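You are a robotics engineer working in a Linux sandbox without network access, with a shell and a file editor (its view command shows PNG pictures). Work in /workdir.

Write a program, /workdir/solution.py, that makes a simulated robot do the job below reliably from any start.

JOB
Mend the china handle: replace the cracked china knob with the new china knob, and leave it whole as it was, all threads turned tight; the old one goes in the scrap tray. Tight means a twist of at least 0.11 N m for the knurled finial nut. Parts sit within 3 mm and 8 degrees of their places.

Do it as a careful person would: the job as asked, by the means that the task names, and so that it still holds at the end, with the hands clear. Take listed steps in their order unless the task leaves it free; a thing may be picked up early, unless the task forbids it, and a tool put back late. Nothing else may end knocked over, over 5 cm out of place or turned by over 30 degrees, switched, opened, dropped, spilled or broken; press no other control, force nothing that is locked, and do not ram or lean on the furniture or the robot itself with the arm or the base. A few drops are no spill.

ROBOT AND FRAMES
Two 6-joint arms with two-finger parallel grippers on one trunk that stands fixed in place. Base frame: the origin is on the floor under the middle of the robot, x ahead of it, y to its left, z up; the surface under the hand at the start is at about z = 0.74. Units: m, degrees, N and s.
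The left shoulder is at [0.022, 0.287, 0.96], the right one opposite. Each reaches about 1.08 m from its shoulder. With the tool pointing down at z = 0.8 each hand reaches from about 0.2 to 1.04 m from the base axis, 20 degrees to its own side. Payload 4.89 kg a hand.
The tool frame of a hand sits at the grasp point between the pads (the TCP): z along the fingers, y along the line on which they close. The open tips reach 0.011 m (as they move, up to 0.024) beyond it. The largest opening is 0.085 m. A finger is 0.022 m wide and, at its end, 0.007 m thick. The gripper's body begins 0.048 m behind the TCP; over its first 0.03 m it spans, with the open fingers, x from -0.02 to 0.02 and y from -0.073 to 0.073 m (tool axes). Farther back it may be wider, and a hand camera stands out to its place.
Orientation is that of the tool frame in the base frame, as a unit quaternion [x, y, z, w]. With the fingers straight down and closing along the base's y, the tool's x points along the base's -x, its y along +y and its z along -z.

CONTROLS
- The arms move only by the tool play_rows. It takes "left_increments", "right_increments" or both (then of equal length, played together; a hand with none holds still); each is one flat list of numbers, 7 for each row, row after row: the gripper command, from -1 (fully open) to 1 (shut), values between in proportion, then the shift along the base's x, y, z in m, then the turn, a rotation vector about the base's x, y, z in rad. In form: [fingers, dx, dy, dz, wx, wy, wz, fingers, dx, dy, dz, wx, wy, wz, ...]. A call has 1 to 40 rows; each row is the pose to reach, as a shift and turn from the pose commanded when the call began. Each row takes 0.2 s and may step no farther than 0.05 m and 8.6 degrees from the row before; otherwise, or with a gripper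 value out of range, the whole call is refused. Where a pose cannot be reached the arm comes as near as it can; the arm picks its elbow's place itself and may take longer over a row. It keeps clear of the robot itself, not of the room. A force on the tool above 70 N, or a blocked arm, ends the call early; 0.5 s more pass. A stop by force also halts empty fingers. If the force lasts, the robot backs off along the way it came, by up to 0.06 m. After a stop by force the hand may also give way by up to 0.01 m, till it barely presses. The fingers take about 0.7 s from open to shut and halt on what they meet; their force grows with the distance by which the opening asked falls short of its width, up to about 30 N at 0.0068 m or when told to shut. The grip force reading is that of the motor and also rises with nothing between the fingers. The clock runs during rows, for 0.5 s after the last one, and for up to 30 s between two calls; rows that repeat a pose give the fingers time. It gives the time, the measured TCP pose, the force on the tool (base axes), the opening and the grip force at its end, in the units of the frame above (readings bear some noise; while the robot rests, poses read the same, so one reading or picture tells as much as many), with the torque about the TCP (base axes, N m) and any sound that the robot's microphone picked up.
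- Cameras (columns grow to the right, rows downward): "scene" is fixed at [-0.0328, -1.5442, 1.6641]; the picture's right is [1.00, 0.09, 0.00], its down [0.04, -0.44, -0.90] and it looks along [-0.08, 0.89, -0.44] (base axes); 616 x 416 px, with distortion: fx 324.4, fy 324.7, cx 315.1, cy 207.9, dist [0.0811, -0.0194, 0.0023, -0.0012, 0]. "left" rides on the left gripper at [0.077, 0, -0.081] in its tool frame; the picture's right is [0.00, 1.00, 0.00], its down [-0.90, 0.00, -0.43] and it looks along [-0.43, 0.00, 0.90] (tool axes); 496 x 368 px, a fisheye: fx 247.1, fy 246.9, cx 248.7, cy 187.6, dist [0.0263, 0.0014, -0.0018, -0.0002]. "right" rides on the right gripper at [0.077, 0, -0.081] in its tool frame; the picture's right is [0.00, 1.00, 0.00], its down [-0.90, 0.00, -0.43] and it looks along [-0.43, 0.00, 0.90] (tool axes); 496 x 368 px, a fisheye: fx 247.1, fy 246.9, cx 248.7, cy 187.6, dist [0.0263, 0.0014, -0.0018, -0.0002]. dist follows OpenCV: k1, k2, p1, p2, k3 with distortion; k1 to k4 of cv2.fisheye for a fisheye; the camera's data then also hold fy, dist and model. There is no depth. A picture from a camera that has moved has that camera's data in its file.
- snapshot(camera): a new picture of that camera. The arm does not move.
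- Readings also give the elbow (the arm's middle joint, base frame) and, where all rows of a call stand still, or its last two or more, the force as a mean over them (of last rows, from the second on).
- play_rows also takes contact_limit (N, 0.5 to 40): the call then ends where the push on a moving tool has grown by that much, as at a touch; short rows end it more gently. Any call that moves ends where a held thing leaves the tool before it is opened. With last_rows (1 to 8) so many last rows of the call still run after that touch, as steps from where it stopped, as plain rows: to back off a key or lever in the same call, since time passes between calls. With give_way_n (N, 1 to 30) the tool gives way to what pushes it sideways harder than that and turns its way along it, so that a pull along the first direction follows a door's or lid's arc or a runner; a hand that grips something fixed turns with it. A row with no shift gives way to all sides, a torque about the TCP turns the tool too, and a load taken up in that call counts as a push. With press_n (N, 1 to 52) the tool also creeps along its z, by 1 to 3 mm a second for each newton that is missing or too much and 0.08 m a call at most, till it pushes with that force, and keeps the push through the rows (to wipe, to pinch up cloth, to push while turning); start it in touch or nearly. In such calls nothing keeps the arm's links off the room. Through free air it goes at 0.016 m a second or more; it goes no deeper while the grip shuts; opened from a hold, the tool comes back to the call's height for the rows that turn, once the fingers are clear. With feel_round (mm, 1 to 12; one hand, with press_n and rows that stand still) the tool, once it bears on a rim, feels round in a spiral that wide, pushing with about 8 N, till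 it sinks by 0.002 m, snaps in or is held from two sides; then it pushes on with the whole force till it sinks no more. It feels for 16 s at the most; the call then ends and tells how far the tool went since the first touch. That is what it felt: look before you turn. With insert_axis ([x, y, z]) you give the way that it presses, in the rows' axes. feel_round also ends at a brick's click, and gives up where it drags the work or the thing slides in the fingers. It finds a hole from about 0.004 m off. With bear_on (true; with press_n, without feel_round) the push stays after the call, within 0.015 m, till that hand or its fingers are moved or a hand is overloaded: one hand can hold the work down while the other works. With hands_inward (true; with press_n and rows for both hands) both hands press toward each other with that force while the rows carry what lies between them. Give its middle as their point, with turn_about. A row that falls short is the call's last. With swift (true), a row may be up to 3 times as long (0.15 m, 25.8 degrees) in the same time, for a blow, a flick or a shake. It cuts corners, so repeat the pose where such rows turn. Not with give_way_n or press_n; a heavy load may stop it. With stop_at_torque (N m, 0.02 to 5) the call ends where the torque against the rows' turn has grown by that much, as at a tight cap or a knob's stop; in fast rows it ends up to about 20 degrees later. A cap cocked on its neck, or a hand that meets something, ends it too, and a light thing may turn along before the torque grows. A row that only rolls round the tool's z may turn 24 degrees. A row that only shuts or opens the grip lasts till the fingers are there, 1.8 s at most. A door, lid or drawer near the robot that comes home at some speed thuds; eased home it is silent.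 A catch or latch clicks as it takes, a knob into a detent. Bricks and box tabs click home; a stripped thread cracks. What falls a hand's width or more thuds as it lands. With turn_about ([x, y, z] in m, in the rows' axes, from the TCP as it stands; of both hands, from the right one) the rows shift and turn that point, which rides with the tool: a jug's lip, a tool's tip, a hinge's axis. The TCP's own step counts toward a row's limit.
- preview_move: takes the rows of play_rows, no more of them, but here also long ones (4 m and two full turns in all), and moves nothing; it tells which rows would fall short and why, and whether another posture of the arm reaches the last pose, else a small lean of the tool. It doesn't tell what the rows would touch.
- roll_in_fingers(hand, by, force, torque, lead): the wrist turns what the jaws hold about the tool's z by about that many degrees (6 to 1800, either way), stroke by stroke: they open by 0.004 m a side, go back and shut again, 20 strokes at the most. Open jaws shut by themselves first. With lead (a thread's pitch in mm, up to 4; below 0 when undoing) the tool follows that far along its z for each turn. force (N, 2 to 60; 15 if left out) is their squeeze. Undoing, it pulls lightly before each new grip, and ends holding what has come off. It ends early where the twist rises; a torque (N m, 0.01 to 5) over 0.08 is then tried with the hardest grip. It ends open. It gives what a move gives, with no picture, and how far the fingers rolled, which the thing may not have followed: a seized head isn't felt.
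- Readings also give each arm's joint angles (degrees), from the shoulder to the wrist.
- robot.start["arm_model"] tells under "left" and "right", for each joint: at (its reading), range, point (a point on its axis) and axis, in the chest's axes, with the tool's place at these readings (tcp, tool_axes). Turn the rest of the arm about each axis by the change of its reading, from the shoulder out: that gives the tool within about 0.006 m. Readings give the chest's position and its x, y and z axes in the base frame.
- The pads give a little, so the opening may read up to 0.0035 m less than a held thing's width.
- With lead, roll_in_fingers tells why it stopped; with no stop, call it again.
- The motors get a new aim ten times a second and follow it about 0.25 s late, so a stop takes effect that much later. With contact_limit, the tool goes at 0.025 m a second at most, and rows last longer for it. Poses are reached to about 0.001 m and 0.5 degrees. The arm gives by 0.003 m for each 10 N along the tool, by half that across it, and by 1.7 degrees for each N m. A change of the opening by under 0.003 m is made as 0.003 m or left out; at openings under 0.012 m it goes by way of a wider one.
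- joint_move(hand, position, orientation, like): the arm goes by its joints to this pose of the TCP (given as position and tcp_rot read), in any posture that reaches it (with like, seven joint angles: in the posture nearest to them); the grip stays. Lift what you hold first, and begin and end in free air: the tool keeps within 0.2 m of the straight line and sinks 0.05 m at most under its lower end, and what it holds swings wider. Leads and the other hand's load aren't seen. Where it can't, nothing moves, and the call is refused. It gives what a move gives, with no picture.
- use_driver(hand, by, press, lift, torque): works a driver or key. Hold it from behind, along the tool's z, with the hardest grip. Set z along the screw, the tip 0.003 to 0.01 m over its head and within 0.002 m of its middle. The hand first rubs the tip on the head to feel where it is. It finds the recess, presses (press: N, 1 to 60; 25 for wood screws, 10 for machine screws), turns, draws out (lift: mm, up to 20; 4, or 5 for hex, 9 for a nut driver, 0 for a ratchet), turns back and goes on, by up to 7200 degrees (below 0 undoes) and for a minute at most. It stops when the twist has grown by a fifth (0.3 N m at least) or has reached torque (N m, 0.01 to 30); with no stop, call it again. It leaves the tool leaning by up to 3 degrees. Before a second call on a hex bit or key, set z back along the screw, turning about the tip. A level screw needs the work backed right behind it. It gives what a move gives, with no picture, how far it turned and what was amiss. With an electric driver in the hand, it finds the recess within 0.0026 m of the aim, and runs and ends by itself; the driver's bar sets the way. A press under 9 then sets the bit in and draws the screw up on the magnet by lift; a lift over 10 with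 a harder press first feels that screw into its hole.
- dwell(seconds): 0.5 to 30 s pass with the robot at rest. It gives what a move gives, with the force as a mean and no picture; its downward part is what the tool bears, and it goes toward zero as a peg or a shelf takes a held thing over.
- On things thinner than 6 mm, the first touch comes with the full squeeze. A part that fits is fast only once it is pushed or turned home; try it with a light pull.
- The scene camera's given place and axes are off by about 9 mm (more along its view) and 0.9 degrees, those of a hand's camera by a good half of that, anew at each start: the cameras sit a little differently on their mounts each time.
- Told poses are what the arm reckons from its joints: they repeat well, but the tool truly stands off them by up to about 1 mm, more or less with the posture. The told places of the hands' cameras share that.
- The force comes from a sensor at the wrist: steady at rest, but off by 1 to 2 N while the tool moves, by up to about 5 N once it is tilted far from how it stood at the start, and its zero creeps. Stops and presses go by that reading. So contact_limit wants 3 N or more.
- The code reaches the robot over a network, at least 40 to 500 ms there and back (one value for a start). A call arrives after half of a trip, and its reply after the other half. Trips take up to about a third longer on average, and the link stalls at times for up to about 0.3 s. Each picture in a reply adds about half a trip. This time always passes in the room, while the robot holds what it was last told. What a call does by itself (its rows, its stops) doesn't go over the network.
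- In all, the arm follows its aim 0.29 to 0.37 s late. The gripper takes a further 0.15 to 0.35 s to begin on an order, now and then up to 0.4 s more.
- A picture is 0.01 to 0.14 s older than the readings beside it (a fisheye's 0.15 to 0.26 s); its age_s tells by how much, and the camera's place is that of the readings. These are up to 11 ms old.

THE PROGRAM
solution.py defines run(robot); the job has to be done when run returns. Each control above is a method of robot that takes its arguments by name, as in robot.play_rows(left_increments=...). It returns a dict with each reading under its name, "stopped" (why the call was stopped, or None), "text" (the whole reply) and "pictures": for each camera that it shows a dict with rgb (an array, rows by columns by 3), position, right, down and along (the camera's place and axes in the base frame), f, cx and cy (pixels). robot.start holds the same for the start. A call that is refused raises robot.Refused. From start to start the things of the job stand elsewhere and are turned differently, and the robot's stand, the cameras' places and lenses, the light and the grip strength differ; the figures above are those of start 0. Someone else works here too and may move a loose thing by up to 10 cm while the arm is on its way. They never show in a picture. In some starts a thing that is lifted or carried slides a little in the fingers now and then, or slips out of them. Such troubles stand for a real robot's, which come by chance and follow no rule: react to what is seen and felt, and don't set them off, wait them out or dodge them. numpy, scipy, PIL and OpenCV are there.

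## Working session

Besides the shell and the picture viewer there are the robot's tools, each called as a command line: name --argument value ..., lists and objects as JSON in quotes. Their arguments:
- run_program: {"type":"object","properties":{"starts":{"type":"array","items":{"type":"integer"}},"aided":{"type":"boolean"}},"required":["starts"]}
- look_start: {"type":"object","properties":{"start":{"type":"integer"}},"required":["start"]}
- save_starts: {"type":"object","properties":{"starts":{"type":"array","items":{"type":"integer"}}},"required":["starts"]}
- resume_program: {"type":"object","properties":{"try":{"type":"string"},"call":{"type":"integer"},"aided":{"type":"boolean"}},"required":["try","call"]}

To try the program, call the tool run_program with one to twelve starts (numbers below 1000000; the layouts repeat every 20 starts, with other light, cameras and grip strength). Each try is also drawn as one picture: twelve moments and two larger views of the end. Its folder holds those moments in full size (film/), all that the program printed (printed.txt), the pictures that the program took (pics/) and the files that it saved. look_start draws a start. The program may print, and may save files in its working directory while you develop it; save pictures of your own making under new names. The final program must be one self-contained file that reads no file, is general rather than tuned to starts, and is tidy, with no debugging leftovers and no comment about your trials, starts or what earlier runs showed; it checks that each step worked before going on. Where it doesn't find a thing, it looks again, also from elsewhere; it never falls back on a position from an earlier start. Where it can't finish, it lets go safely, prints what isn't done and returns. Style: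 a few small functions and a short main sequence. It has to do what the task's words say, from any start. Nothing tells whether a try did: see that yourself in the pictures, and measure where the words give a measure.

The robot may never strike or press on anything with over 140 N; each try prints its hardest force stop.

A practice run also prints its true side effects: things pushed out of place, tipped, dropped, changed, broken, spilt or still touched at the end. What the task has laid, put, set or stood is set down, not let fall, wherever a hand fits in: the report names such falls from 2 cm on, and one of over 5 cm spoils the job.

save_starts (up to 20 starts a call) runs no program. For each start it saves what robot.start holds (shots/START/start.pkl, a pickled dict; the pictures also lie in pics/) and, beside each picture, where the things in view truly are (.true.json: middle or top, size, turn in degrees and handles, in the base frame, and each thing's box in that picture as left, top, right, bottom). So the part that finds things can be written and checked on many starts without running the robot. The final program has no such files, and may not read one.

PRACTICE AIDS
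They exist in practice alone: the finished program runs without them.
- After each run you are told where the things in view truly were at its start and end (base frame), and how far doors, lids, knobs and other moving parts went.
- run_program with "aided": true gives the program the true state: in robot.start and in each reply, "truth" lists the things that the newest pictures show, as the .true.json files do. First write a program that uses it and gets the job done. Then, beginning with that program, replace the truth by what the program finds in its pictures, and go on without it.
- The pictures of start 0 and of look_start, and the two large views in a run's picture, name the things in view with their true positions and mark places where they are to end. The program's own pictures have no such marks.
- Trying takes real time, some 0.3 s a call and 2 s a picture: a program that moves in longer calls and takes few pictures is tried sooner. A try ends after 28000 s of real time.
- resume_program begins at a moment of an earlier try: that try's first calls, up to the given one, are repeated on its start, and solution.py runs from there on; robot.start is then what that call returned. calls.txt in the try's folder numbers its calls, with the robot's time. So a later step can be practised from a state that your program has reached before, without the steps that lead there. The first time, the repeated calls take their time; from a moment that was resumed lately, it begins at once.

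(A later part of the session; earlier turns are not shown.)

```bash
cd /workdir && wc -l src/*.py && cat src/a_head.py src/b_vis.py
```

```text
  114 src/a_head.py
  215 src/b_vis.py
  127 src/c_bench.py
  241 src/d_hand.py
  403 src/e_job.py
 1100 total
"""Mend the china handle: swap the cracked knob for the new one and do the nut up tight.

The nearer hand does the work. Its camera finds each part by fitting the part's known outline to
pictures from two sides; heights, the stud and the twist are felt. Lengths are in metres.
"""
from dataclasses import dataclass
from functools import lru_cache
from itertools import product

import cv2
import numpy as np
from scipy.spatial.transform import Rotation

UP = np.array([0.0, 0.0, 1.0])
TABLE = 0.74                    # about the height of the bench top
BOARD_HEIGHT = 0.009            # these three above the bench top
BATTEN_HEIGHT = 0.039
FRONT_HEIGHT = 0.114
FRONT_HALF = (0.116, 0.045)     # half the length and width of the drawer's front
BOARD_HALF = (0.28, 0.115)
TRAY_HALF = (0.05, 0.0425)
TRAY_HEIGHT, TRAY_DEPTH = 0.022, 0.018
KNOB_SPAN = 0.055               # each knob from the front's middle
STUD_HEIGHT = 0.046             # the stud's end above the front
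STUD_LEAD = 0.002               # how far the nut sinks onto the stud before the thread takes
PITCH_MM = 1.0
TIGHT = 0.11                    # N m
SEEN = 0.45                     # the share of a part's outline that must show in the pictures
WORN = 0.09                     # a knob that looks more worn than this is the cracked one


class Trouble(Exception):
    """A step did not work and may be tried again."""


def unit(v):
    return v / (np.linalg.norm(v, axis=-1, keepdims=True) + 1e-12)


def apart(a, b):
    """The distance in plan."""
    return np.linalg.norm((a - b)[..., :2], axis=-1)


def tilt_of(axis):
    return np.degrees(np.arccos(np.clip(axis[2], -1, 1)))


def heading(degrees):
    return np.array([np.cos(np.radians(degrees)), np.sin(np.radians(degrees)), 0.0])


def at_height(point, height):
    return np.array([point[0], point[1], height])


# ---------------------------------------------------------------- the parts

def rings(*profile, step=10):
    """Points on circles about z, given as (radius, height) in mm."""
    return np.array([r * heading(a) + h * UP for r, h in profile for a in range(0, 360, step)]) / 1000


@dataclass(eq=False)
class Part:
    """A body of revolution about z, with its origin at the middle of the place to grip."""
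    name: str
    stuff: str          # "china" or "brass"
    pieces: list        # convex pieces of its shape
    width: float
    foot: float         # from the origin down to its underside
    seat: float         # its underside above the drawer's front, once fitted
    bite: float = 0.0   # how far the fingertips pass the origin
    rights: float = 0.0  # let go within this tilt, it comes to stand upright
    marks: tuple = ()   # (ring, the same ring shifted off the mark, surface normal, colour channel)


def china_knob(name, band):
    head = rings((9.5, -10.8), (14.5, -8.6), (18.3, -5.6), (19.5, -2.0), (19.8, 0.6), (19.2, 3.8),
                 (17.0, 7.0), (12.5, 9.0), (6.0, 9.6))
    neck = rings((9.3, -17.5), (8.6, -10.3))
    marks = ((rings((19.5, 0.8)), rings((19.5, 1.8)), (1, 0.1), band),
             (rings((19.4, -1.6)), rings((19.4, -2.6)), (1, -0.2), band),
             (rings((2.8, 9.5)), rings((3.8, 9.5)), (0, 1), "dark"),
             (rings((2.8, -17.5)), rings((3.8, -17.5)), (0, -1), "dark"))
    return Part(name, "china", [head, neck], 0.039, 0.0175, 0.003, 0.0065, 10, marks)


NEW_KNOB = china_knob("new knob", "blue")
OLD_KNOB = china_knob("cracked knob", "dark")
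COLLAR = Part("collar", "brass", [rings((10.7, -3.8), (10.7, 3.8))], 0.023, 0.004, 0.030, 0.0028, 40)
NUT = Part("nut", "brass", [rings((7.9, -6.8), (7.8, 4), (6.5, 7.3), (4.7, 9.5), (2, 10.8))],
           0.017, 0.007, 0.038, 0.0052, 20)
ROSE = Part("rose and stud", "brass", [rings((19.6, 0), (19.6, 1), (9, 3)), rings((2, 31), (2, 46))], 0.04, 0, 0)


@dataclass
class Pose:
    middle: np.ndarray
    axis: np.ndarray
    score: float = 0.0      # how well the pictures bore it out; 0 for a mere guess

    def place(self, points):
        side = unit(np.cross(UP, self.axis) * 1e6 + [1e-3, 0, 0])
        return Rotation.from_rotvec(side * np.radians(tilt_of(self.axis))).apply(points) + self.middle


def seated(part, stud):
    return Pose(stud + (part.seat + part.foot) * UP, UP, 1.0)


def handle(stud, parts):
    """A stud with these parts on it, as (part, pose) from the bottom up."""
    return [(part, seated(part, stud)) for part in (ROSE, *parts)]

# ---------------------------------------------------------------- pictures

def colour_cast(picture):
    """The camera's tint, taken from the grey bench that fills much of the picture."""
    rgb = picture["rgb"].reshape(-1, 3).astype(np.float32)
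    rgb = rgb[(rgb.min(1) > 50) & (rgb.max(1) < 235)]
    tint = rgb / rgb.mean(1, keepdims=True)
    return np.median(tint[np.ptp(tint, axis=1) < 0.25], axis=0)


class View:
    """A hand camera's picture, split into channels in which each material stands out."""

    def __init__(self, picture, cast, fingers=()):
        self.picture = picture
        self.fingers = fingers
        self.axes = np.column_stack([picture["right"], picture["down"], picture["along"]])
        self.remount(np.zeros(6))
        untinted = np.minimum(picture["rgb"] / cast, 255 / cast.max()).astype(np.float32)
        self.rgb = cv2.GaussianBlur(untinted, (0, 0), 0.7)
        r, g, b = cv2.split(self.rgb)
        total = r + g + b + 40
        self.channel = {"china": 0.16 * np.sqrt(b + 0.7 * np.maximum(b - r, 0) + 25),
                        "brass": 2.5 * (np.minimum(r, 1.3 * g) - b) / total,
                        "blue": 4 * np.maximum(b - r, 0) / total,
                        "dark": -np.log(total),
                        "cracks": cv2.morphologyEx(np.log(total), cv2.MORPH_BLACKHAT, np.ones((5, 5), np.uint8)),
                        "green": (g - np.maximum(r, b)) / total,
                        "red": (r - 1.7 * np.maximum(g, b)) / total}

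    def remount(self, mount):
        """Apply the camera's error on its mount: a shift and a turn in its own axes."""
        self.eye = self.picture["position"] + self.axes @ mount[:3]
        self.frame = self.axes @ Rotation.from_rotvec(mount[3:]).as_matrix()

    def _bent(self, angle):
        return angle * np.polyval([*self.picture["dist"][::-1], 1], angle ** 2)

    def pixels(self, points):
        p, seen = self.picture, (points - self.eye) @ self.frame
        off = np.hypot(seen[..., 0], seen[..., 1]) + 1e-12
        scale = self._bent(np.minimum(np.arctan2(off, seen[..., 2]), 1.6)) / off
        return seen[..., :2] * scale[..., None] * [p["f"], p["fy"]] + [p["cx"], p["cy"]]

    def on_level(self, pixels, height):
        """Where the pixels' rays meet a level plane."""
        p = self.picture
        xy = (pixels - [p["cx"], p["cy"]]) / [p["f"], p["fy"]]
        off = angle = np.linalg.norm(xy, axis=1) + 1e-12
        for _ in range(6):
            angle = angle * off / self._bent(angle)
        rays = np.column_stack([unit(xy) * np.sin(angle)[:, None], np.cos(angle)]) @ self.frame.T
        return self.eye + rays * (height - self.eye[2]) / np.minimum(rays[:, 2:], -0.05)

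    def sample(self, name, pixels):
        return cv2.remap(self.channel[name], pixels.astype(np.float32), None, cv2.INTER_LINEAR,
                         borderMode=cv2.BORDER_REPLICATE)

    def shows(self, pixels):
        """Which pixels lie within the lens's circle and clear of the fingers."""
        size = np.array(self.rgb.shape[1::-1])
        clear = ((pixels > 4) & (pixels < size - 5)).all(-1)
        clear &= np.linalg.norm(pixels - size / 2, axis=-1) < 0.5 * size[0]
        for corners in self.fingers:
            clear &= ~within(hull_of(self.pixels(corners))[1], pixels, 1.5)
        return clear


def hull_of(pixels):
    order = cv2.convexHull(pixels.astype(np.float32), returnPoints=False)[:, 0]
    return order, pixels[order]


def outward(polygon):
    side = unit(np.roll(polygon, -1, 0) - polygon)
    return np.column_stack([side[:, 1], -side[:, 0]])


def within(polygon, pixels, margin):
    normals = outward(polygon)
    return (pixels @ normals.T - (polygon * normals).sum(1) < margin).all(-1)


# ---------------------------------------------------------------- fitting outlines to pictures

def silhouette(points, order, polygon):
    """Evenly spaced points round a convex piece's outline, with their normals in the picture."""
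    ends = np.cumsum(np.linalg.norm(np.roll(polygon, -1, 0) - polygon, axis=1))
    at = np.linspace(0, ends[-1], 48, endpoint=False)
    side = np.searchsorted(ends, at, side="right")
    starts = np.r_[0, ends[:-1]]
    share = ((at - starts[side]) / (ends - starts)[side])[:, None]
    between = points[order[side]] * (1 - share) + points[np.roll(order, -1)[side]] * share
    return between, outward(polygon)[side]


def edges(view, bodies, others=()):
    """The edges of the bodies that a view should show: (body's index, points, pixels, normals, channel)."""
    pieces = []
    for index, (part, pose) in enumerate([*bodies, *others]):
        for points in part.pieces:
            placed = pose.place(points)
            pieces.append((index, part, points, np.linalg.norm(placed.mean(0) - view.eye),
                           *hull_of(view.pixels(placed))))
    found = []
    for index, part, points, depth, order, polygon in pieces:
        hiders = [p[5] for p in pieces if p[5] is not polygon and (p[3] < depth or p[1].stuff == part.stuff)]
        if index < len(bodies):
            found.append((index, *silhouette(points, order, polygon), part.stuff, hiders))
    for index, (part, pose) in enumerate(bodies):
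        hiders = [p[5] for p in pieces if p[0] != index and p[3] < np.linalg.norm(pose.middle - view.eye)]
        for ring, beside, (out, up), channel in part.marks:
            placed = pose.place(ring)
            normal = pose.place(out * unit(ring * [1, 1, 0]) + up * UP) - pose.middle
            facing = (unit(normal) * unit(view.eye - placed)).sum(1) > 0.25
            pixels = view.pixels(placed)
            normals = outward(pixels)
            normals = unit(normals + np.roll(normals, 1, 0))
            normals *= np.sign((normals * (view.pixels(pose.place(beside)) - pixels)).sum(1))[:, None]
            found.append((index, ring[facing], normals[facing], channel, hiders))
    for index, points, normals, channel, hiders in found:
        if len(points):
            pixels = view.pixels(bodies[index][1].place(points))
            clear = view.shows(pixels)
            for polygon in hiders:
                clear &= ~within(polygon, pixels, 1.0)
            if clear.any():
                yield index, points[clear], pixels[clear], normals[clear], channel


def nearest_step(view, channel, pixels, normals, reach):
    """Along each normal, where the channel falls most steeply, and how clearly (0 to 1)."""
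    offsets = np.arange(-reach - 1.5, reach + 1.6, 0.5)
    line = view.sample(channel, pixels[:, None] + normals[:, None] * offsets[:, None])
    fall = line[:, :-4] - line[:, 4:]
    offsets = offsets[2:-2]
    best = 1 + np.argmax((fall * np.exp(-0.5 * (offsets / reach) ** 2))[:, 1:-1], axis=1)
    before, peak, after = (fall[np.arange(len(best)), best + i] for i in (-1, 0, 1))
    between = np.clip(0.5 * (before - after) / np.minimum(before - 2 * peak + after, -1e-6), -1, 1)
    return offsets[best] + 0.5 * between, np.clip((peak - 0.02) / 0.13, 0, 1)


def align(views, model, spread, reaches, others=()):
    """Fit the numbers of model(numbers) -> (bodies, mount or None), expected within spread of zero.

    Returns them with the share of the expected edges that the pictures show.
    """
    def arrange(numbers):
        bodies, mount = model(numbers)
        for view in views if mount is not None else ():
            view.remount(mount)
        return bodies

    def offsets(numbers):
        bodies = arrange(numbers)
        return np.concatenate([((view.pixels(bodies[index][1].place(points)) - pixels) * normals).sum(1)
                               for view, index, points, pixels, normals, _ in seen])

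    numbers, score = np.zeros(len(spread)), 0.0
    for reach in reaches:
        bodies = arrange(numbers)
        seen = [(view, *edge) for view in views for edge in edges(view, bodies, others)]
        if sum(len(edge[2]) for edge in seen) < 12 * len(views):
            return numbers, 0.0
        wanted, clearness = np.hstack([nearest_step(view, channel, pixels, normals, reach)
                                       for view, _, _, pixels, normals, channel in seen])
        slopes = np.column_stack([offsets(numbers + step) for step in np.diag(spread * 1e-3)]) * 1e3
        left = wanted
        for _ in range(4):
            weight = 0.5 * clearness / (1 + (left / (0.3 * reach)) ** 2) ** 2
            step = np.linalg.solve(slopes.T * weight @ slopes + np.eye(len(spread)),
                                   slopes.T * weight @ wanted - numbers / spread)
            left = wanted - slopes @ step
        numbers = numbers + step * spread
        score = np.mean(clearness * np.exp(-0.5 * left ** 2))
    arrange(numbers)
    return numbers, score


def fit_pose(views, part, guess, others=(), shift=(0.008,) * 3, turn=0.4, reaches=(8, 6, 4, 3, 2, 2)):
    """The part's pose near a guess, which may be off by about shift and turn."""
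    def pose_at(numbers):
        axis = unit(guess.place(np.r_[numbers[3:], 1.0]) - guess.middle)
        return Pose(guess.middle + numbers[:3], axis)

    near = [body for body in others if apart(body[1].middle, guess.middle) < 0.07]
    numbers, score = align(views, lambda numbers: ([(part, pose_at(numbers))], None),
                           np.array([*shift, turn, turn]), reaches, near)
    pose = pose_at(numbers)
    pose.score = score
    return pose


def best_pose(views, part, middle, others):
    """The part's pose near a point, whichever way it lies; upright where that fits as well as any."""
    upright = fit_pose(views, part, Pose(middle, UP), others, turn=0.02)
    axes = [np.sin(tilt) * heading(yaw) + np.cos(tilt) * UP
            for tilt in np.radians([50, 90, 130]) for yaw in range(0, 360, 45)]
    tried = [fit_pose(views, part, Pose(middle, axis), others, reaches=(8, 5, 3)) for axis in (UP, -UP, *axes)]
    tried.sort(key=lambda pose: -pose.score)
    lying = max((fit_pose(views, part, pose, others, reaches=(4, 3, 2, 2)) for pose in tried[:4]),
                key=lambda pose: pose.score)
    if part is COLLAR and lying.axis[2] < 0:
        lying.axis = -lying.axis
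    return lying if lying.score > upright.score + 0.05 and tilt_of(lying.axis) > 5 else upright


def wear(view, pose):
    """How cracked and yellowed a knob's head looks."""
    head = rings(*((19.8 * np.cos(a), 10 * np.sin(a)) for a in np.r_[-1:-0.5:0.1, 0.5:0.9:0.05]), step=3)
    placed, normals = pose.place(head), unit(pose.place(head * [1, 1, 4]) - pose.middle)
    facing = (normals * unit(view.eye - placed)).sum(1)
    pixels = view.pixels(placed[facing > 0.55 * facing.max()])[None]
    return np.median(view.sample("brass", pixels)) + np.percentile(view.sample("cracks", pixels), 93)
```

```bash
cd /workdir && cat src/c_bench.py src/d_hand.py
```

```text
# ---------------------------------------------------------------- the bench

@dataclass
class Block:
    """Something that stands on the bench: a rectangle in plan, widened by a radius."""
    top: np.ndarray             # the middle of its top
    half: tuple = (0.0, 0.0)
    yaw: float = 0.0
    radius: float = 0.0

    def at(self, along, across, up=0.0):
        return self.top + along * heading(self.yaw) + across * heading(self.yaw - 90) + up * UP

    def local(self, points):
        return (points - self.top) @ np.column_stack([heading(self.yaw), heading(self.yaw - 90)])

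    def aside(self, points):
        outside = np.maximum(np.abs(self.local(points)) - self.half, 0)
        return np.maximum(np.hypot(outside[..., 0], outside[..., 1]) - self.radius, 0)

    def room(self, points):
        """The least gap to the points. Heights are better known than places, so they count fivefold."""
        return np.hypot(self.aside(points), 5 * np.maximum(points[:, 2] - self.top[2], 0)).min()


def find_patch(view, channel, threshold, height, half):
    """The level rectangle of one colour that is nearest to this size, and how far its size is off."""
    outlines, _ = cv2.findContours((view.channel[channel] > threshold).astype(np.uint8),
                                   cv2.RETR_EXTERNAL, cv2.CHAIN_APPROX_NONE)
    found = [(None, np.inf)]
    for outline in sorted(outlines, key=cv2.contourArea)[-4:]:
        middle, size, yaw = cv2.minAreaRect(view.on_level(outline[:, 0], height)[:, :2].astype(np.float32))
        yaw = (yaw + 90 * (size[0] < size[1])) % 180
        found.append((Block(at_height(middle, height), half, yaw),
                      np.abs(np.array([max(size), min(size)]) / 2 / half - 1).max()))
    return min(found, key=lambda patch: patch[1])


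class Bench:
    """What is known of the things on the bench."""

    def __init__(self, front, board):
        self.front, self.board, self.tray = front, board, None
        self.stud, self.other_stud = front.at(-KNOB_SPAN, 0), front.at(KNOB_SPAN, 0)
        self.poses = {}         # where each loose part was last

    @property
    def table(self):
        return self.front.top[2] - FRONT_HEIGHT

    def shift(self, by):
        """Move the drawer and its board."""
        for point in (self.front.top, self.board.top, self.stud, self.other_stud):
            point += by

    def on_stud(self, point):
        return apart(point, self.stud) < 0.008

    def bodies(self, but=None):
        fixed = handle(self.stud, []) + handle(self.other_stud, [NEW_KNOB, COLLAR, NUT])
        return fixed + [(part, pose) for part, pose in self.poses.items() if part is not but]

    def furniture(self):
        battens = at_height(self.front.top, self.table + BATTEN_HEIGHT)
        blocks = [Block(at_height(battens, self.table), radius=9), self.board, self.front,
                  Block(battens, (0.127, 0.031), self.front.yaw), Block(battens, (0.07, 0.057), self.front.yaw)]
        if self.tray:
            tray, (a, b) = self.tray, TRAY_HALF
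            blocks.append(Block(tray.at(0, 0, -TRAY_DEPTH), TRAY_HALF, tray.yaw))
            blocks += [Block(tray.at(x, y), (a * (x == 0), b * (y == 0)), tray.yaw, 0.002)
                       for x, y in ((a, 0), (-a, 0), (0, b), (0, -b))]
        return blocks

    def blocks(self, but=None):
        pieces = [pose.place(points) for part, pose in self.bodies(but) for points in part.pieces]
        return self.furniture() + [Block(at_height(p.mean(0), p[:, 2].max()), radius=apart(p, p.mean(0)).max())
                                   for p in pieces]

    def floor(self, points):
        """The height of the furniture under the points."""
        return np.max([np.where(block.aside(points) == 0, block.top[2], 0) for block in self.furniture()], axis=0)

    def below(self, part, point):
        """Where a part that slips at this point is to be looked for first."""
        if not self.on_stud(point):
            return Pose(at_height(point, self.floor(point) + part.foot), UP)
        if part is NUT:
            return Pose(self.stud + (STUD_HEIGHT - STUD_LEAD + part.foot) * UP, UP)
        return Pose(seated(part, self.stud).middle, UP)

    def settle(self, part, pose):
        """Correct a pose's height so that the part rests on what is just under it."""
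        lowest = pose.place(np.vstack(part.pieces))[:, 2].min()
        gap = min((lowest - block.top[2] for block in self.blocks(part) if block.aside(pose.middle) < 0.012), key=abs)
        return Pose(pose.middle - gap * UP, pose.axis, pose.score) if abs(gap) < 0.0035 else pose

    def crowding(self, points, blocks):
        """A cost that grows as the points near a block, or the leaflet that leans back behind the board."""
        room = np.array([block.room(points) for block in blocks])
        beyond = self.board.local(points)[:, 1] - BOARD_HALF[1] - 0.6 * (points[:, 2] - self.table)
        return 5 * np.exp(-room / 0.006).sum() + 100 * (room.min() < 0.001) + 200 * max(beyond.max() + 0.01, 0)

    def hides(self, point, eye, part):
        sight = point + np.linspace(0.004, 0.2, 50)[:, None] * unit(eye - point)
        return any(block.room(sight) == 0 for block in self.blocks(part))

    def sightings(self, views, part, around, reach):
        """Spots that stand out from their surroundings as the part would, the clearest first."""
        steps = np.arange(-reach, reach, part.width / 6)
        grid = around + np.stack([*np.meshgrid(steps, steps), np.zeros((len(steps),) * 2)], axis=-1)
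        grid[..., 2] = self.floor(grid) + 0.4 * part.width
        circle = np.array([part.width / 2 * heading(a) for a in range(0, 360, 40)])
        contrast = 0
        for view in views:
            inner, outer = (np.sort([view.sample(part.stuff, view.pixels(grid + size * offset)) for offset in circle], 0)
                            for size in (0.5, 1.5))
            contrast += (inner[3] - outer[-3]) * view.shows(view.pixels(grid)) / len(views)
        contrast = cv2.GaussianBlur(contrast, (0, 0), 0.8)
        peaks = (contrast == cv2.dilate(contrast, np.ones((7, 7)))) & (contrast > 0.05)
        peaks &= self.board.local(grid)[..., 1] < BOARD_HALF[1] + 0.07
        known = [hull_of(views[0].pixels(pose.place(points)))[1]
                 for body, pose in self.bodies(part) if body.stuff == part.stuff for points in body.pieces]
        return [spot for spot in grid[peaks][np.argsort(-contrast[peaks])][:20]
                if not self.hides(spot, views[0].eye, part)
                and not any(within(polygon, views[0].pixels(spot), 2) for polygon in known)]


# ---------------------------------------------------------------- the hand

WIDE = 0.085
STRETCH = 0.79                  # from the shoulder to the wrist, with the elbow still a little bent
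MOST_LEAN = 42


def orientation(yaw, lean=0.0):
    """The tool pointing down, its back leaning toward the heading of yaw and its camera on the other side."""
    return Rotation.from_euler("yz", [180 + lean, yaw], degrees=True)


def fingertip(opening):
    """How far the fingertips pass the TCP."""
    return np.interp(opening, [0, 0.016, 0.03, 0.038, 0.05, 0.06, WIDE],
                     [0.0243, 0.0246, 0.024, 0.0232, 0.0213, 0.0193, 0.0113])


def box(x, y, z):
    return np.array(list(product(*(np.linspace(a, b, 2 + int(abs(b - a) / 0.012)) for a, b in (x, y, z)))))


@lru_cache
def hand_shape(opening):
    """Points that fill the gripper and its camera, in the tool's frame."""
    inner, tip = opening / 2, fingertip(opening)
    finger = np.vstack([box((-0.011, 0.011), (inner, inner + 0.0075), (tip - 0.008, tip)),
                        box((-0.011, 0.011), (inner, inner + 0.013), (-0.005, tip - 0.014)),
                        box((-0.015, 0.015), (inner, inner + 0.02), (-0.016, -0.008)),
                        box((-0.02, 0.02), (inner, inner + 0.028), (-0.04, -0.02)),
                        box((-0.021, 0.021), (0.006, min(0.056 + inner / 2, 0.073)), (-0.09, -0.047))])
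    return np.vstack([finger, finger * [1, -1, 1], rings(*((38, z) for z in range(-190, -90, 12)))[::2],
                      box((-0.058, -0.033), (-0.019, 0.019), (-0.125, -0.078)),
                      box((0.064, 0.097), (-0.015, 0.015), (-0.12, -0.08))])


class Arm:
    """The shape and reach of one arm."""

    def __init__(self, side):
        self.side, self.outward = side, 1 if side == "left" else -1
        self.base = np.array([0.06, 0.42 * self.outward, 0.96])

    def bearing(self, point):
        x, y, _ = point - self.base
        return np.degrees(np.arctan2(y, x) + self.outward * np.arcsin(0.133 / max(np.hypot(x, y), 0.2)))

    def yaws_at(self, point, step):
        """The yaws that the wrist's range allows over a point."""
        return [yaw for yaw in range(-240, 241, step) if abs(yaw - self.bearing(point)) < 160]

    def wrist(self, position, rotation):
        """The middles of the wrist's links, from the hand to the forearm's end."""
        along = rotation.apply(UP)
        first = position - 0.242 * along
        left = heading(self.bearing(first) + 90)
        second = first + 0.1 * unit(np.cross(left, along))
        return [first] + [second + offset * self.outward * left for offset in (0, 0.06, 0.133)]

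    def points(self, position, rotation, opening):
        ball = rings((55, 0), (45, -32), (22, -50))[::3]
        return np.vstack([rotation.apply(hand_shape(round(opening, 3))) + position,
                          *(ball + link for link in self.wrist(position, rotation))])

    def within_reach(self, position, rotation):
        """The position, drawn in toward the shoulder as far as is needed."""
        while np.linalg.norm(self.wrist(position, rotation)[-1] - self.base) > STRETCH:
            position = position + 0.005 * unit((self.base - position) * [1, 1, 0])
        return position


class Hand(Arm):
    """Moves one arm. Every move is reckoned from the latest reading."""

    def __init__(self, robot, side):
        super().__init__(side)
        self.robot, self.reply = robot, robot.start
        self.asked = WIDE
        self.cast, self.mount = None, np.zeros(6)

    def reading(self, name):
        return np.array(self.reply[f"{self.side}_{name}"])

    @property
    def position(self):
        return self.reading("position")

    @property
    def rotation(self):
        return Rotation.from_quat(self.reading("tcp_rot"))

    @property
    def yaw(self):
        joints = self.reading("joint angles")
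        side = self.rotation.apply([0, 1, 0])
        rough = self.outward * (joints[-1] - joints[0])
        return rough + (np.degrees(np.arctan2(-side[0], side[1])) - rough + 180) % 360 - 180

    @property
    def holds(self):
        return self.asked == 0 and self.reading("opening") > 0.005

    def play(self, shift=(0, 0, 0), turn=(0, 0, 0), step=0.04, rest=2, **options):
        """Shift and turn evenly. Tells whether a touch ended the move."""
        count = int(max(np.linalg.norm(shift) / step, np.linalg.norm(turn) / 0.14)) + 1
        rows = [[1 - 2 * self.asked / WIDE, *np.r_[shift, turn] * min(row / count, 1)]
                for row in range(1, count + rest + 1)]
        self.reply = self.robot.play_rows(**{f"{self.side}_increments": np.ravel(rows).tolist()}, **options)
        stopped = self.reply["stopped"]
        if stopped and "as much as was asked" not in stopped:
            raise Trouble(stopped)
        return bool(stopped)

    def move(self, position, rotation=None):
        turn = (0, 0, 0) if rotation is None else (rotation * self.rotation.inv()).as_rotvec()
        self.play(position - self.position, turn)
        if np.linalg.norm(position - self.position) > 0.006:
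            raise Trouble("the hand did not get to its place")

    def travel(self, position, yaw, lean, safe):
        """Go up to a safe height, over to the place and straight down to it."""
        over = at_height(position, max(position[2], safe))
        if self.position[2] < safe - 0.002:
            self.move(at_height(self.position, safe))
        while abs(yaw - self.yaw) > 130:
            halfway = (self.position + over) / 2
            self.move(halfway, orientation(self.yaw + 100 * np.sign(yaw - self.yaw)))
        self.move(over, orientation(yaw, lean))
        if position[2] < over[2] - 0.001:
            if self.feel(position[2], step=0.005, limit=7):
                raise Trouble("the hand met something on its way down")
            self.move(position, orientation(yaw, lean))

    def stand_aside(self):
        self.travel(np.array([0.4, 0.6 * self.outward, 1.15]), 0, 0, self.position[2])

    def feel(self, height, step=0.001, limit=4):
        """Go slowly up or down to a height. Tells whether something was touched on the way."""
        start = self.position[2]
        for goal in np.linspace(start, height, 2 + int(abs(height - start) / (36 * step)))[1:]:
            if self.play((goal - self.position[2]) * UP, step=step, contact_limit=limit):
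                return True
        return False

    def open(self, opening):
        """Set the fingers to an opening; at zero they grip with all their force."""
        if opening != self.asked:
            self.asked = opening
            self.play(rest=3)

    def roll(self, degrees, **options):
        """Roll the nut along its thread, clockwise if degrees is above zero. Tells why it stopped."""
        self.reply = self.robot.roll_in_fingers(hand=self.side, by=degrees, lead=np.sign(degrees) * PITCH_MM, **options)
        stopped = self.reply["stopped"] or ""
        self.asked = 0 if "still held" in stopped else float(self.reading("opening"))
        return stopped

    def twist(self, degrees=0):
        """Turn about the vertical and read the torque about it."""
        self.play(turn=np.radians(degrees) * UP, rest=0)
        return self.reading("moment")[2]

    def can_reach(self, position, yaw, lean):
        over = at_height(position, max(position[2], self.position[2]))
        poses = [(over, orientation(between)) for between in np.linspace(self.yaw, yaw, 4)[1:]]
        rows = [[1 - 2 * self.asked / WIDE, *(place - self.position), *(rotation * self.rotation.inv()).as_rotvec()]
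                for place, rotation in (*poses, (over, orientation(yaw, lean)), (position, orientation(yaw, lean)))]
        preview = self.robot.preview_move(**{f"{self.side}_increments": np.ravel(rows).tolist()})
        return "fall short" not in preview["text"]

    def look(self):
        picture = self.robot.snapshot(camera=self.side)["pictures"][self.side]
        if self.cast is None:
            self.cast = colour_cast(picture)
        inner, tip = self.reading("opening") / 2, fingertip(self.reading("opening"))
        fingers = [self.rotation.apply(box((-0.011, 0.011), (side * inner, side * (inner + 0.014)), (tip - 0.05, tip)))
                   + self.position for side in (1, -1)]
        view = View(picture, self.cast, fingers)
        view.remount(self.mount)
        return view


# ---------------------------------------------------------------- choosing how to grip and set down

@dataclass
class Grip:
    position: np.ndarray    # of the TCP
    yaw: float
    lean: float
    opening: float          # of the fingers on their way to the part or from it
    cost: float
    held: Pose = None       # the part, in the tool's frame

    @property
    def straight(self):
        return self.lean == 0 and tilt_of(-self.held.axis) < 5


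def grips_on(arm, bench, part, pose):
    """Ways to grip a part with their costs. A tilted part is best taken so that it can be set down upright."""
    blocks, points = bench.blocks(part), pose.place(np.vstack(part.pieces))
    tilted = tilt_of(pose.axis) > 5
    # On the stud the fingertips keep well off the part below, or they would lift that too.
    depth = pose.middle[2] - points[:, 2].min() - (0.0024 if bench.on_stud(pose.middle) else 0.001)
    for yaw in arm.yaws_at(pose.middle, 5 if tilted else 15):
        closing = heading(yaw + 90)
        askew = abs(pose.axis @ closing)
        if askew > 0.3 and yaw % 30:
            continue
        span = (points - pose.middle) @ closing
        width = part.width if askew <= 0.3 else np.ptp(span)
        tilt = np.degrees(np.arctan2(pose.axis @ heading(yaw), pose.axis[2]))
        for lean, play in product((0, -15, 15, -25, 25, -33, 33, -MOST_LEAN, MOST_LEAN), (0.014, 0.007)):
            rotation, angle = orientation(yaw, lean), np.radians(abs(lean))
            bite = min(part.bite, (depth - 0.011 * np.sin(angle)) / np.cos(angle))
            if bite < 0.001:
                continue
            middle = pose.middle + closing * (span.max() + span.min()) / 2
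            position = middle - rotation.apply(UP) * (fingertip(width) - bite)
            held = Pose(rotation.inv().apply(pose.middle - position), rotation.inv().apply(pose.axis))
            cost = (bench.crowding(arm.points(position, rotation, width + play), blocks)
                    + min((askew / 0.15) ** 2, 12) + 2 * (1 - bite / part.bite) + (play < 0.01)
                    + min(max(abs(tilt - lean) - MOST_LEAN, 0) / part.rights, 3 + abs(tilt - lean) / 10)
                    + abs(lean) / 60 + 3 * (lean != 0 and not tilted) + abs(yaw) / 600)
            yield Grip(position, yaw, lean, width + play, cost, held)


def releases(arm, bench, part, held, spots):
    """Ways to set a held part down on one of the spots, as upright as may be, with their costs."""
    blocks = bench.blocks(part)
    upright = np.clip(round(np.degrees(np.arctan2(held.axis[0], -held.axis[2]))), -MOST_LEAN, MOST_LEAN)
    for spot, lean in product(spots, {upright, upright * 3 // 4, 0}):
        for yaw in arm.yaws_at(spot, 30):
            rotation = orientation(yaw, lean)
            points = rotation.apply(held.place(np.vstack(part.pieces)))
            position = at_height(spot - rotation.apply(held.middle), bench.floor(spot) - points[:, 2].min())
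            room = np.vstack([arm.points(position, rotation, part.width + 0.012), points + position]) + 0.008 * UP
            cost = bench.crowding(room, blocks) + abs(upright - lean) / 5 + abs(yaw) / 600
            yield Grip(position, yaw, lean, part.width + 0.012, cost, held)
```

```bash
cd /workdir && cat src/e_job.py
```

```text
# ---------------------------------------------------------------- looking

class Finder:
    """Moves the camera about to find things and keeps the bench's record up to date."""

    def __init__(self, hand):
        self.hand, self.bench = hand, None

    @property
    def safe(self):
        """A height at which the hand and its load pass over the drawer."""
        return (self.bench.front.top[2] if self.bench else TABLE + FRONT_HEIGHT) + 0.11

    def look_from(self, position, yaw=0, lean=0):
        self.hand.travel(self.hand.within_reach(position, orientation(yaw, lean)), yaw, lean, self.safe)
        return self.hand.look()

    def find_drawer(self):
        for x, y in ((0.6, 0.05), (0.6, -0.25), (0.55, 0.3), (0.78, 0.0), (0.42, 0.0)):
            view = self.look_from(np.array([x, y, TABLE + 0.4]))
            front, misfit = find_patch(view, "green", 0.03, TABLE + FRONT_HEIGHT, FRONT_HALF)
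            if misfit < 0.3:
                view = self.look_from(front.at(-0.04, 0.02, 0.24))
                front, misfit = find_patch(view, "green", 0.03, front.top[2], FRONT_HALF)
                board, board_misfit = find_patch(view, "brass", 0.28, TABLE + BOARD_HEIGHT, BOARD_HALF)
                if misfit < 0.15 and board_misfit < 0.25:
                    self.bench = Bench(front, board)
                    return view
        raise Trouble("the drawer is nowhere to be seen")

    def find_cracked_knob(self, survey):
        """Tell the two handles apart, and learn from views all round how the camera sits on its mount."""
        bench, side, parts = self.bench, self.hand.outward, [OLD_KNOB, COLLAR, NUT]
        views = [self.look_from(bench.front.at(0, 0, 0.13))]
        self.fit_handles([survey, *views], parts, 0.003)
        wears = [wear(views[0], seated(OLD_KNOB, stud)) for stud in (bench.stud, bench.other_stud)]
        if wears[1] > wears[0]:
            bench.stud, bench.other_stud = bench.other_stud, bench.stud
        views += [self.look_from(bench.stud + 0.11 * UP, yaw) for yaw in side * np.array([85, 0, -85, -160])]
        views.append(self.look_from(bench.stud + 0.11 * UP, 0, -30))
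        self.fit_handles([survey, *views], parts, 0.003)
        views.append(self.touch_front())
        if self.fit_handles(views, parts, 0.0002) < SEEN:
            raise Trouble("the handles do not show clearly")
        bench.poses = dict(handle(bench.stud, parts)[1:])

    def touch_front(self):
        hand, front = self.hand, self.bench.front
        hand.open(0)
        hand.travel(front.at(0, 0, fingertip(0) + 0.015), front.yaw - 90, 0, self.safe)
        view = hand.look()
        if not hand.feel(front.top[2] + fingertip(0) - 0.012):
            raise Trouble("the drawer's front was not felt")
        self.bench.shift((hand.position[2] - fingertip(0) - front.top[2]) * UP)
        hand.move(at_height(hand.position, self.safe))
        return view

    def fit_handles(self, views, parts, height_spread):
        bench = self.bench

        def studs(numbers):
            return bench.stud + numbers[:3], bench.other_stud + numbers[:3] + [*numbers[3:5], 0]

        def model(numbers):
            stud, other = studs(numbers)
            return handle(stud, parts) + handle(other, [NEW_KNOB, COLLAR, NUT]), self.hand.mount + numbers[5:]

        spread = np.array([0.01, 0.01, height_spread, 0.002, 0.002] + [0.005] * 3 + [0.01] * 3)
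        numbers, score = align(views, model, spread, (16, 12, 10, 8, 6, 4, 3, 2, 2))
        bench.shift(numbers[:3])
        bench.other_stud[:2] += numbers[3:5]
        self.hand.mount = self.hand.mount + numbers[5:]
        return score

    def check_stud(self, parts):
        """Measure the stud's place anew, and tell whether the last of the parts sits home on it."""
        bench = self.bench
        self.hand.open(0.06)
        views = [self.look_from(bench.stud + 0.095 * UP, yaw) for yaw in (85, 0, -85)]
        numbers, score = align(views, lambda numbers: (handle(bench.stud + [*numbers, 0], parts), None),
                               np.full(2, 0.004), (10, 8, 6, 4, 3, 2, 2))
        if score > SEEN / 2:
            bench.shift(np.array([*numbers, 0]))
        *others, (part, home) = handle(bench.stud, parts)
        pose = fit_pose(views, part, home, others, shift=(0.001, 0.001, 0.003), turn=0.01)
        return pose.score > SEEN and np.linalg.norm(pose.middle - home.middle) < 0.0022

    def lookouts(self):
        front, back = self.bench.front, -150 * self.hand.outward
        return [(front.at(along, across, 0.2), front.yaw - 90 + yaw) for along, across, yaw in (
            (-0.14, 0, 0), (-0.05, 0.02, back), (0.12, 0, 0), (0.1, 0.02, back), (-0.3, 0.05, 0), (-0.1, -0.14, 0),
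            (0.14, -0.14, 0), (-0.12, 0, 90), (0.12, 0, -90))]

    def find_tray(self):
        bench = self.bench
        last = [(at_height(bench.tray.top + 0.05 * heading(0), self.safe + 0.03), 0)] if bench.tray else []
        for position, yaw in last + self.lookouts():
            view = self.look_from(position, yaw)
            tray, misfit = find_patch(view, "red", 0.05, bench.board.top[2] + TRAY_HEIGHT, TRAY_HALF)
            if misfit < 0.1:
                bench.tray = tray
                return
        raise Trouble("the scrap tray is nowhere to be seen")

    def close_views(self, part, spot):
        """Look at a spot from two sides, as near as there is room."""
        blocks, stands = self.bench.blocks(part), []
        for yaw, height in product(self.hand.yaws_at(spot, 30), (0.065, 0.1, 0.14, 0.2)):
            position, rotation = spot + height * UP, orientation(yaw)
            hidden = sum(self.bench.hides(spot + offset, position + rotation.apply([0.077, 0, -0.081]), part)
                         for offset in rings((600 * part.width, 0))[::9])
            crowding = self.bench.crowding(self.hand.points(position, rotation, 0.06) - 0.01 * UP, blocks)
            stands.append((20 * height + 2 * hidden + crowding + abs(yaw) / 600, yaw, position))
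        first = min(stands, key=lambda stand: stand[0])
        second = min((stand for stand in stands if 90 <= abs(stand[1] - first[1]) <= 270), key=lambda stand: stand[0])
        self.hand.open(0.06)
        return [self.look_from(position, yaw) for _, yaw, position in (second, first)]

    def find(self, part):
        """Look for a loose part: round where it was last, then from all over the bench."""
        bench, last = self.bench, self.bench.poses.pop(part, None)
        self.hand.open(0.06)
        if last and self.inspect(part, last.middle):
            return
        near = [(at_height(last.middle, self.safe + 0.03), 0)] if last else []
        tried = []
        for position, yaw in near + self.lookouts():
            view = self.look_from(position, yaw)
            spots = bench.sightings([view], part, view.eye, 0.3)
            for spot in [spot for spot in spots if all(apart(spot, other) > 0.015 for other in tried)][:2]:
                if self.inspect(part, spot):
                    return
                tried.append(spot)
        raise Trouble(f"the {part.name} is nowhere to be seen")

    def is_cracked(self, views, pose):
        return np.mean([wear(view, pose) for view in views]) > WORN

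    def inspect(self, part, spot):
        """Tell whether the part lies at about this spot, and record its pose if so."""
        bench = self.bench
        views, others = self.close_views(part, spot), bench.bodies(part)
        starts = [spot] * bool(bench.on_stud(spot)) + bench.sightings(views, part, spot, 0.03)[:1]
        for pose in (best_pose(views, part, start, others) for start in starts):
            if pose.score > SEEN and (part.stuff == "brass" or self.is_cracked(views, pose) == (part is OLD_KNOB)):
                bench.poses[part] = bench.settle(part, pose)
                return True
        return False


# ---------------------------------------------------------------- handling

class Job:
    def __init__(self, robot):
        self.robot, self.hands = robot, [Hand(robot, "right"), Hand(robot, "left")]
        self.finder = Finder(self.hands[0])
        self.load = None        # (part, its pose in the tool's frame) while one is carried

    @property
    def hand(self):
        return self.finder.hand

    @property
    def bench(self):
        return self.finder.bench

    def choose_hand(self):
        """Work with the hand that is nearer to the drawer and the tray."""
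        self.hands[1].stand_aside()
        self.finder.find_drawer()
        self.finder.find_tray()
        places = np.array([self.bench.front.top, self.bench.tray.top])
        nearer = min(self.hands, key=lambda hand: apart(places, hand.base).max())
        if nearer is not self.hand:
            self.hand.stand_aside()
            self.finder = Finder(nearer)

    def survey(self):
        self.hand.open(0.06)
        self.hand.mount = np.zeros(6)
        view = self.finder.find_drawer()
        self.finder.find_cracked_knob(view)
        self.finder.find_tray()
        for spot in self.bench.sightings([view], NEW_KNOB, view.eye, 0.35)[:1]:
            self.bench.poses[NEW_KNOB] = Pose(spot, UP)

    def choose(self, grips):
        for grip in sorted(grips, key=lambda grip: grip.cost)[:20]:
            if grip.cost < 100 and self.hand.can_reach(grip.position, grip.yaw, grip.lean):
                return grip
        raise Trouble("there is no room for the hand")

    def reach(self, part):
        """Bring the open fingers round a part, after a last look from just above it."""
        hand, bench = self.hand, self.bench
        if part not in bench.poses or not bench.poses[part].score:
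            self.finder.find(part)
        pose = bench.poses[part]
        grip = self.choose(grips_on(hand, bench, part, pose))
        hand.open(grip.opening)
        hand.travel(grip.position + 0.045 * UP, grip.yaw, grip.lean, self.finder.safe)
        seen = fit_pose([hand.look()], part, pose, bench.bodies(part), shift=(0.003, 0.003, 0.0002), turn=0.01)
        pose.score = 0.0
        if seen.score < SEEN or apart(seen.middle, pose.middle) > 0.005:
            raise Trouble(f"the {part.name} is not where it was")
        grip.position = grip.position + seen.middle - pose.middle
        hand.move(grip.position + 0.03 * UP, orientation(grip.yaw, grip.lean))
        if hand.feel(grip.position[2], step=0.002):
            if hand.position[2] > grip.position[2] + 0.002:
                raise Trouble(f"the fingers met something above the {part.name}")
            hand.play(0.0007 * UP)
        return grip

    def pick_up(self, part):
        hand, bench = self.hand, self.bench
        grip = self.reach(part)
        on_stud = bench.on_stud(bench.poses[part].middle)
        hand.open(0)
        if part is NUT and on_stud:
            self.unscrew()
        if not hand.holds or (grip.straight and abs(hand.reading("opening") - part.width) > 0.003):
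            raise Trouble(f"the fingers missed the {part.name}")
        self.load = part, grip.held
        rise = 0.012 + on_stud * (STUD_HEIGHT - part.seat)
        if hand.feel(hand.position[2] + rise, step=0.003, limit=10) and hand.holds:
            self.load = None
            raise Trouble(f"the {part.name} does not come free")
        self.check_load()
        hand.move(at_height(hand.position, self.finder.safe))
        self.check_load()
        return grip

    def check_load(self):
        if not self.hand.holds:
            raise Trouble(f"the {self.load[0].name} slipped out of the fingers")

    def unscrew(self):
        for _ in range(4):
            if "come off" in self.hand.roll(-900):
                self.hand.open(0)
                return
        raise Trouble("the nut has not come off")

    def set_down(self, spots):
        """Lower the load until it stands on one of the spots, and let go."""
        hand, (part, held) = self.hand, self.load
        place = self.choose(releases(hand, self.bench, part, held, spots))
        hand.travel(place.position + 0.025 * UP, place.yaw, place.lean, self.finder.safe)
        self.check_load()
        lowest = place.position[2] - 0.012
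        if hand.feel(lowest) and hand.position[2] > place.position[2] + 0.005:
            hand.feel(lowest)
        axis = hand.rotation.apply(held.axis)
        exact = tilt_of(axis) < 5 and place.lean == 0 and abs(hand.position[2] - place.position[2]) < 0.005
        self.load = None
        self.bench.poses[part] = self.bench.below(part, hand.position + hand.rotation.apply(held.middle))
        self.bench.poses[part].score = float(exact)
        hand.open(max(place.opening, float(hand.reading("opening")) + 0.008))
        hand.move(at_height(hand.position, self.finder.safe))

    def spare_spots(self):
        return [self.bench.board.at(along, -BOARD_HALF[1] - 0.06) for along in (-0.16, -0.08, 0, 0.08)]

    def take(self, part):
        """Take a part upright and straight, standing it on the bench for a new grip where that is needed."""
        for _ in range(5):
            if self.pick_up(part).straight:
                return
            self.set_down(self.spare_spots())
        raise Trouble(f"the {part.name} will not stand upright")

    def park(self, part):
        self.take(part)
        self.set_down([self.bench.front.at(0, across) for across in (-0.023, 0.023)])

    def in_tray(self):
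        if OLD_KNOB in self.bench.poses and self.bench.on_stud(self.bench.poses[OLD_KNOB].middle):
            return False
        self.finder.find_tray()
        self.finder.find(OLD_KNOB)
        return self.bench.tray.aside(self.bench.poses[OLD_KNOB].middle) == 0

    def scrap(self):
        if not self.in_tray():
            self.pick_up(OLD_KNOB)
            self.finder.find_tray()
            self.set_down([self.bench.tray.top])
            if not self.in_tray():
                raise Trouble("the cracked knob is not in the tray")

    def thread(self):
        """Probe about the stud's end until the load's bore takes it. Gives the TCP's height at that end."""
        hand, (part, held) = self.hand, self.load
        centre = self.bench.stud + (STUD_HEIGHT + part.foot) * UP - orientation(0).apply(held.middle)
        hand.travel(centre + [0, 0.0045, 0.01], 0, 0, self.finder.safe)
        self.check_load()
        if not hand.feel(centre[2] - 0.005):
            raise Trouble("the stud's end was not felt")
        end = hand.position[2]
        offsets = [radius * heading(a + turn) for radius, turn in ((0.0016, 0), (0.0028, 30))
                   for a in (0, 180, 60, 240, 120, 300)]
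        for offset in (np.zeros(3), *offsets):
            hand.move(at_height(hand.position, end + 0.003))
            hand.move(at_height(centre + offset, end + 0.003), orientation(0))
            hand.feel(end - 0.005)
            if hand.position[2] < end - 0.6 * STUD_LEAD:
                return end
        raise Trouble(f"the {part.name} does not go onto the stud")

    def fit(self, parts):
        """Slide the last of the parts down the stud, onto the ones before it."""
        hand, part = self.hand, parts[-1]
        self.take(part)
        home = self.thread() - STUD_HEIGHT + part.seat
        if not hand.feel(home + 0.004, step=0.002, limit=8):
            hand.feel(home - 0.004)
        if hand.position[2] > home + 0.003:
            raise Trouble(f"the {part.name} sticks on the stud")
        self.load = None
        self.bench.poses[part] = self.bench.below(part, self.bench.stud)
        hand.open(part.width + 0.012)
        hand.move(at_height(hand.position, self.finder.safe))
        if not self.finder.check_stud(parts):
            raise Trouble(f"the {part.name} does not sit home")
        self.bench.poses[part] = seated(part, self.bench.stud)

    def screw_on(self):
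        hand = self.hand
        self.take(NUT)
        self.thread()
        self.load = None
        self.bench.poses[NUT] = self.bench.below(NUT, self.bench.stud)
        hand.roll(720)
        self.bench.poses[NUT].middle[2] -= 2 * PITCH_MM / 1000
        self.bench.poses[NUT].score = 1.0
        self.reach(NUT)
        if not any("torque asked" in hand.roll(900, torque=1.4 * TIGHT) for _ in range(3)):
            raise Trouble("the nut turns without drawing up")
        hand.move(at_height(hand.position, self.finder.safe))
        if not self.finder.check_stud([NEW_KNOB, COLLAR, NUT]):
            raise Trouble("the nut does not sit home")

    def tighten(self):
        """Turn the nut on in small steps until the wrist feels well over the twist that is asked for."""
        hand = self.hand
        self.bench.poses[NUT] = seated(NUT, self.bench.stud)
        self.reach(NUT)
        zero = np.mean([hand.twist() for _ in range(4)])
        hand.open(0)
        twists = [0.0, 0.0]
        while len(twists) < 18 and np.mean(twists[-2:]) < 1.35 * TIGHT:
            twists.append(hand.twist(-4) - zero)
        print(np.round(twists, 3))
        hand.open(NUT.width + 0.012)
        hand.move(at_height(hand.position, self.finder.safe))
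        if np.mean(sorted(twists)[-2:]) < 1.2 * TIGHT:
            raise Trouble("the nut does not take the twist")

    def let_go(self):
        """Leave the hand empty and clear of the work."""
        hand = self.hand
        if self.load and hand.holds:
            if hand.position[2] < self.finder.safe - 0.01 and hand.feel(self.finder.safe, step=0.003, limit=15):
                self.load = None
            else:
                self.set_down(self.spare_spots())
        elif self.load:
            self.bench.poses[self.load[0]] = self.bench.below(self.load[0], hand.position)
            self.load = None
            self.robot.dwell(seconds=2)
        if hand.holds:
            hand.open(min(float(hand.reading("opening")) + 0.012, WIDE))
        hand.move(at_height(hand.position, max(hand.position[2], self.finder.safe)))

    def attempt(self, step, tries=8):
        for _ in range(tries):
            try:
                self.let_go()
                step()
                return True
            except (Trouble, self.robot.Refused) as trouble:
                print("trouble:", trouble)
        return False


def run(robot):
    job = Job(robot)
    steps = [("find the drawer", job.choose_hand),
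             ("find the cracked knob", job.survey),
             ("take off the nut", lambda: job.park(NUT)),
             ("take off the collar", lambda: job.park(COLLAR)),
             ("lay the cracked knob in the scrap tray", job.scrap),
             ("fit the new knob", lambda: job.fit([NEW_KNOB])),
             ("fit the collar", lambda: job.fit([NEW_KNOB, COLLAR])),
             ("screw the nut on", job.screw_on),
             ("turn the nut tight", job.tighten)]
    while steps and job.attempt(steps[0][1]):
        print("done:", steps.pop(0)[0])
    job.attempt(job.let_go, tries=3)
    for name, _ in steps:
        print("not done:", name)
```

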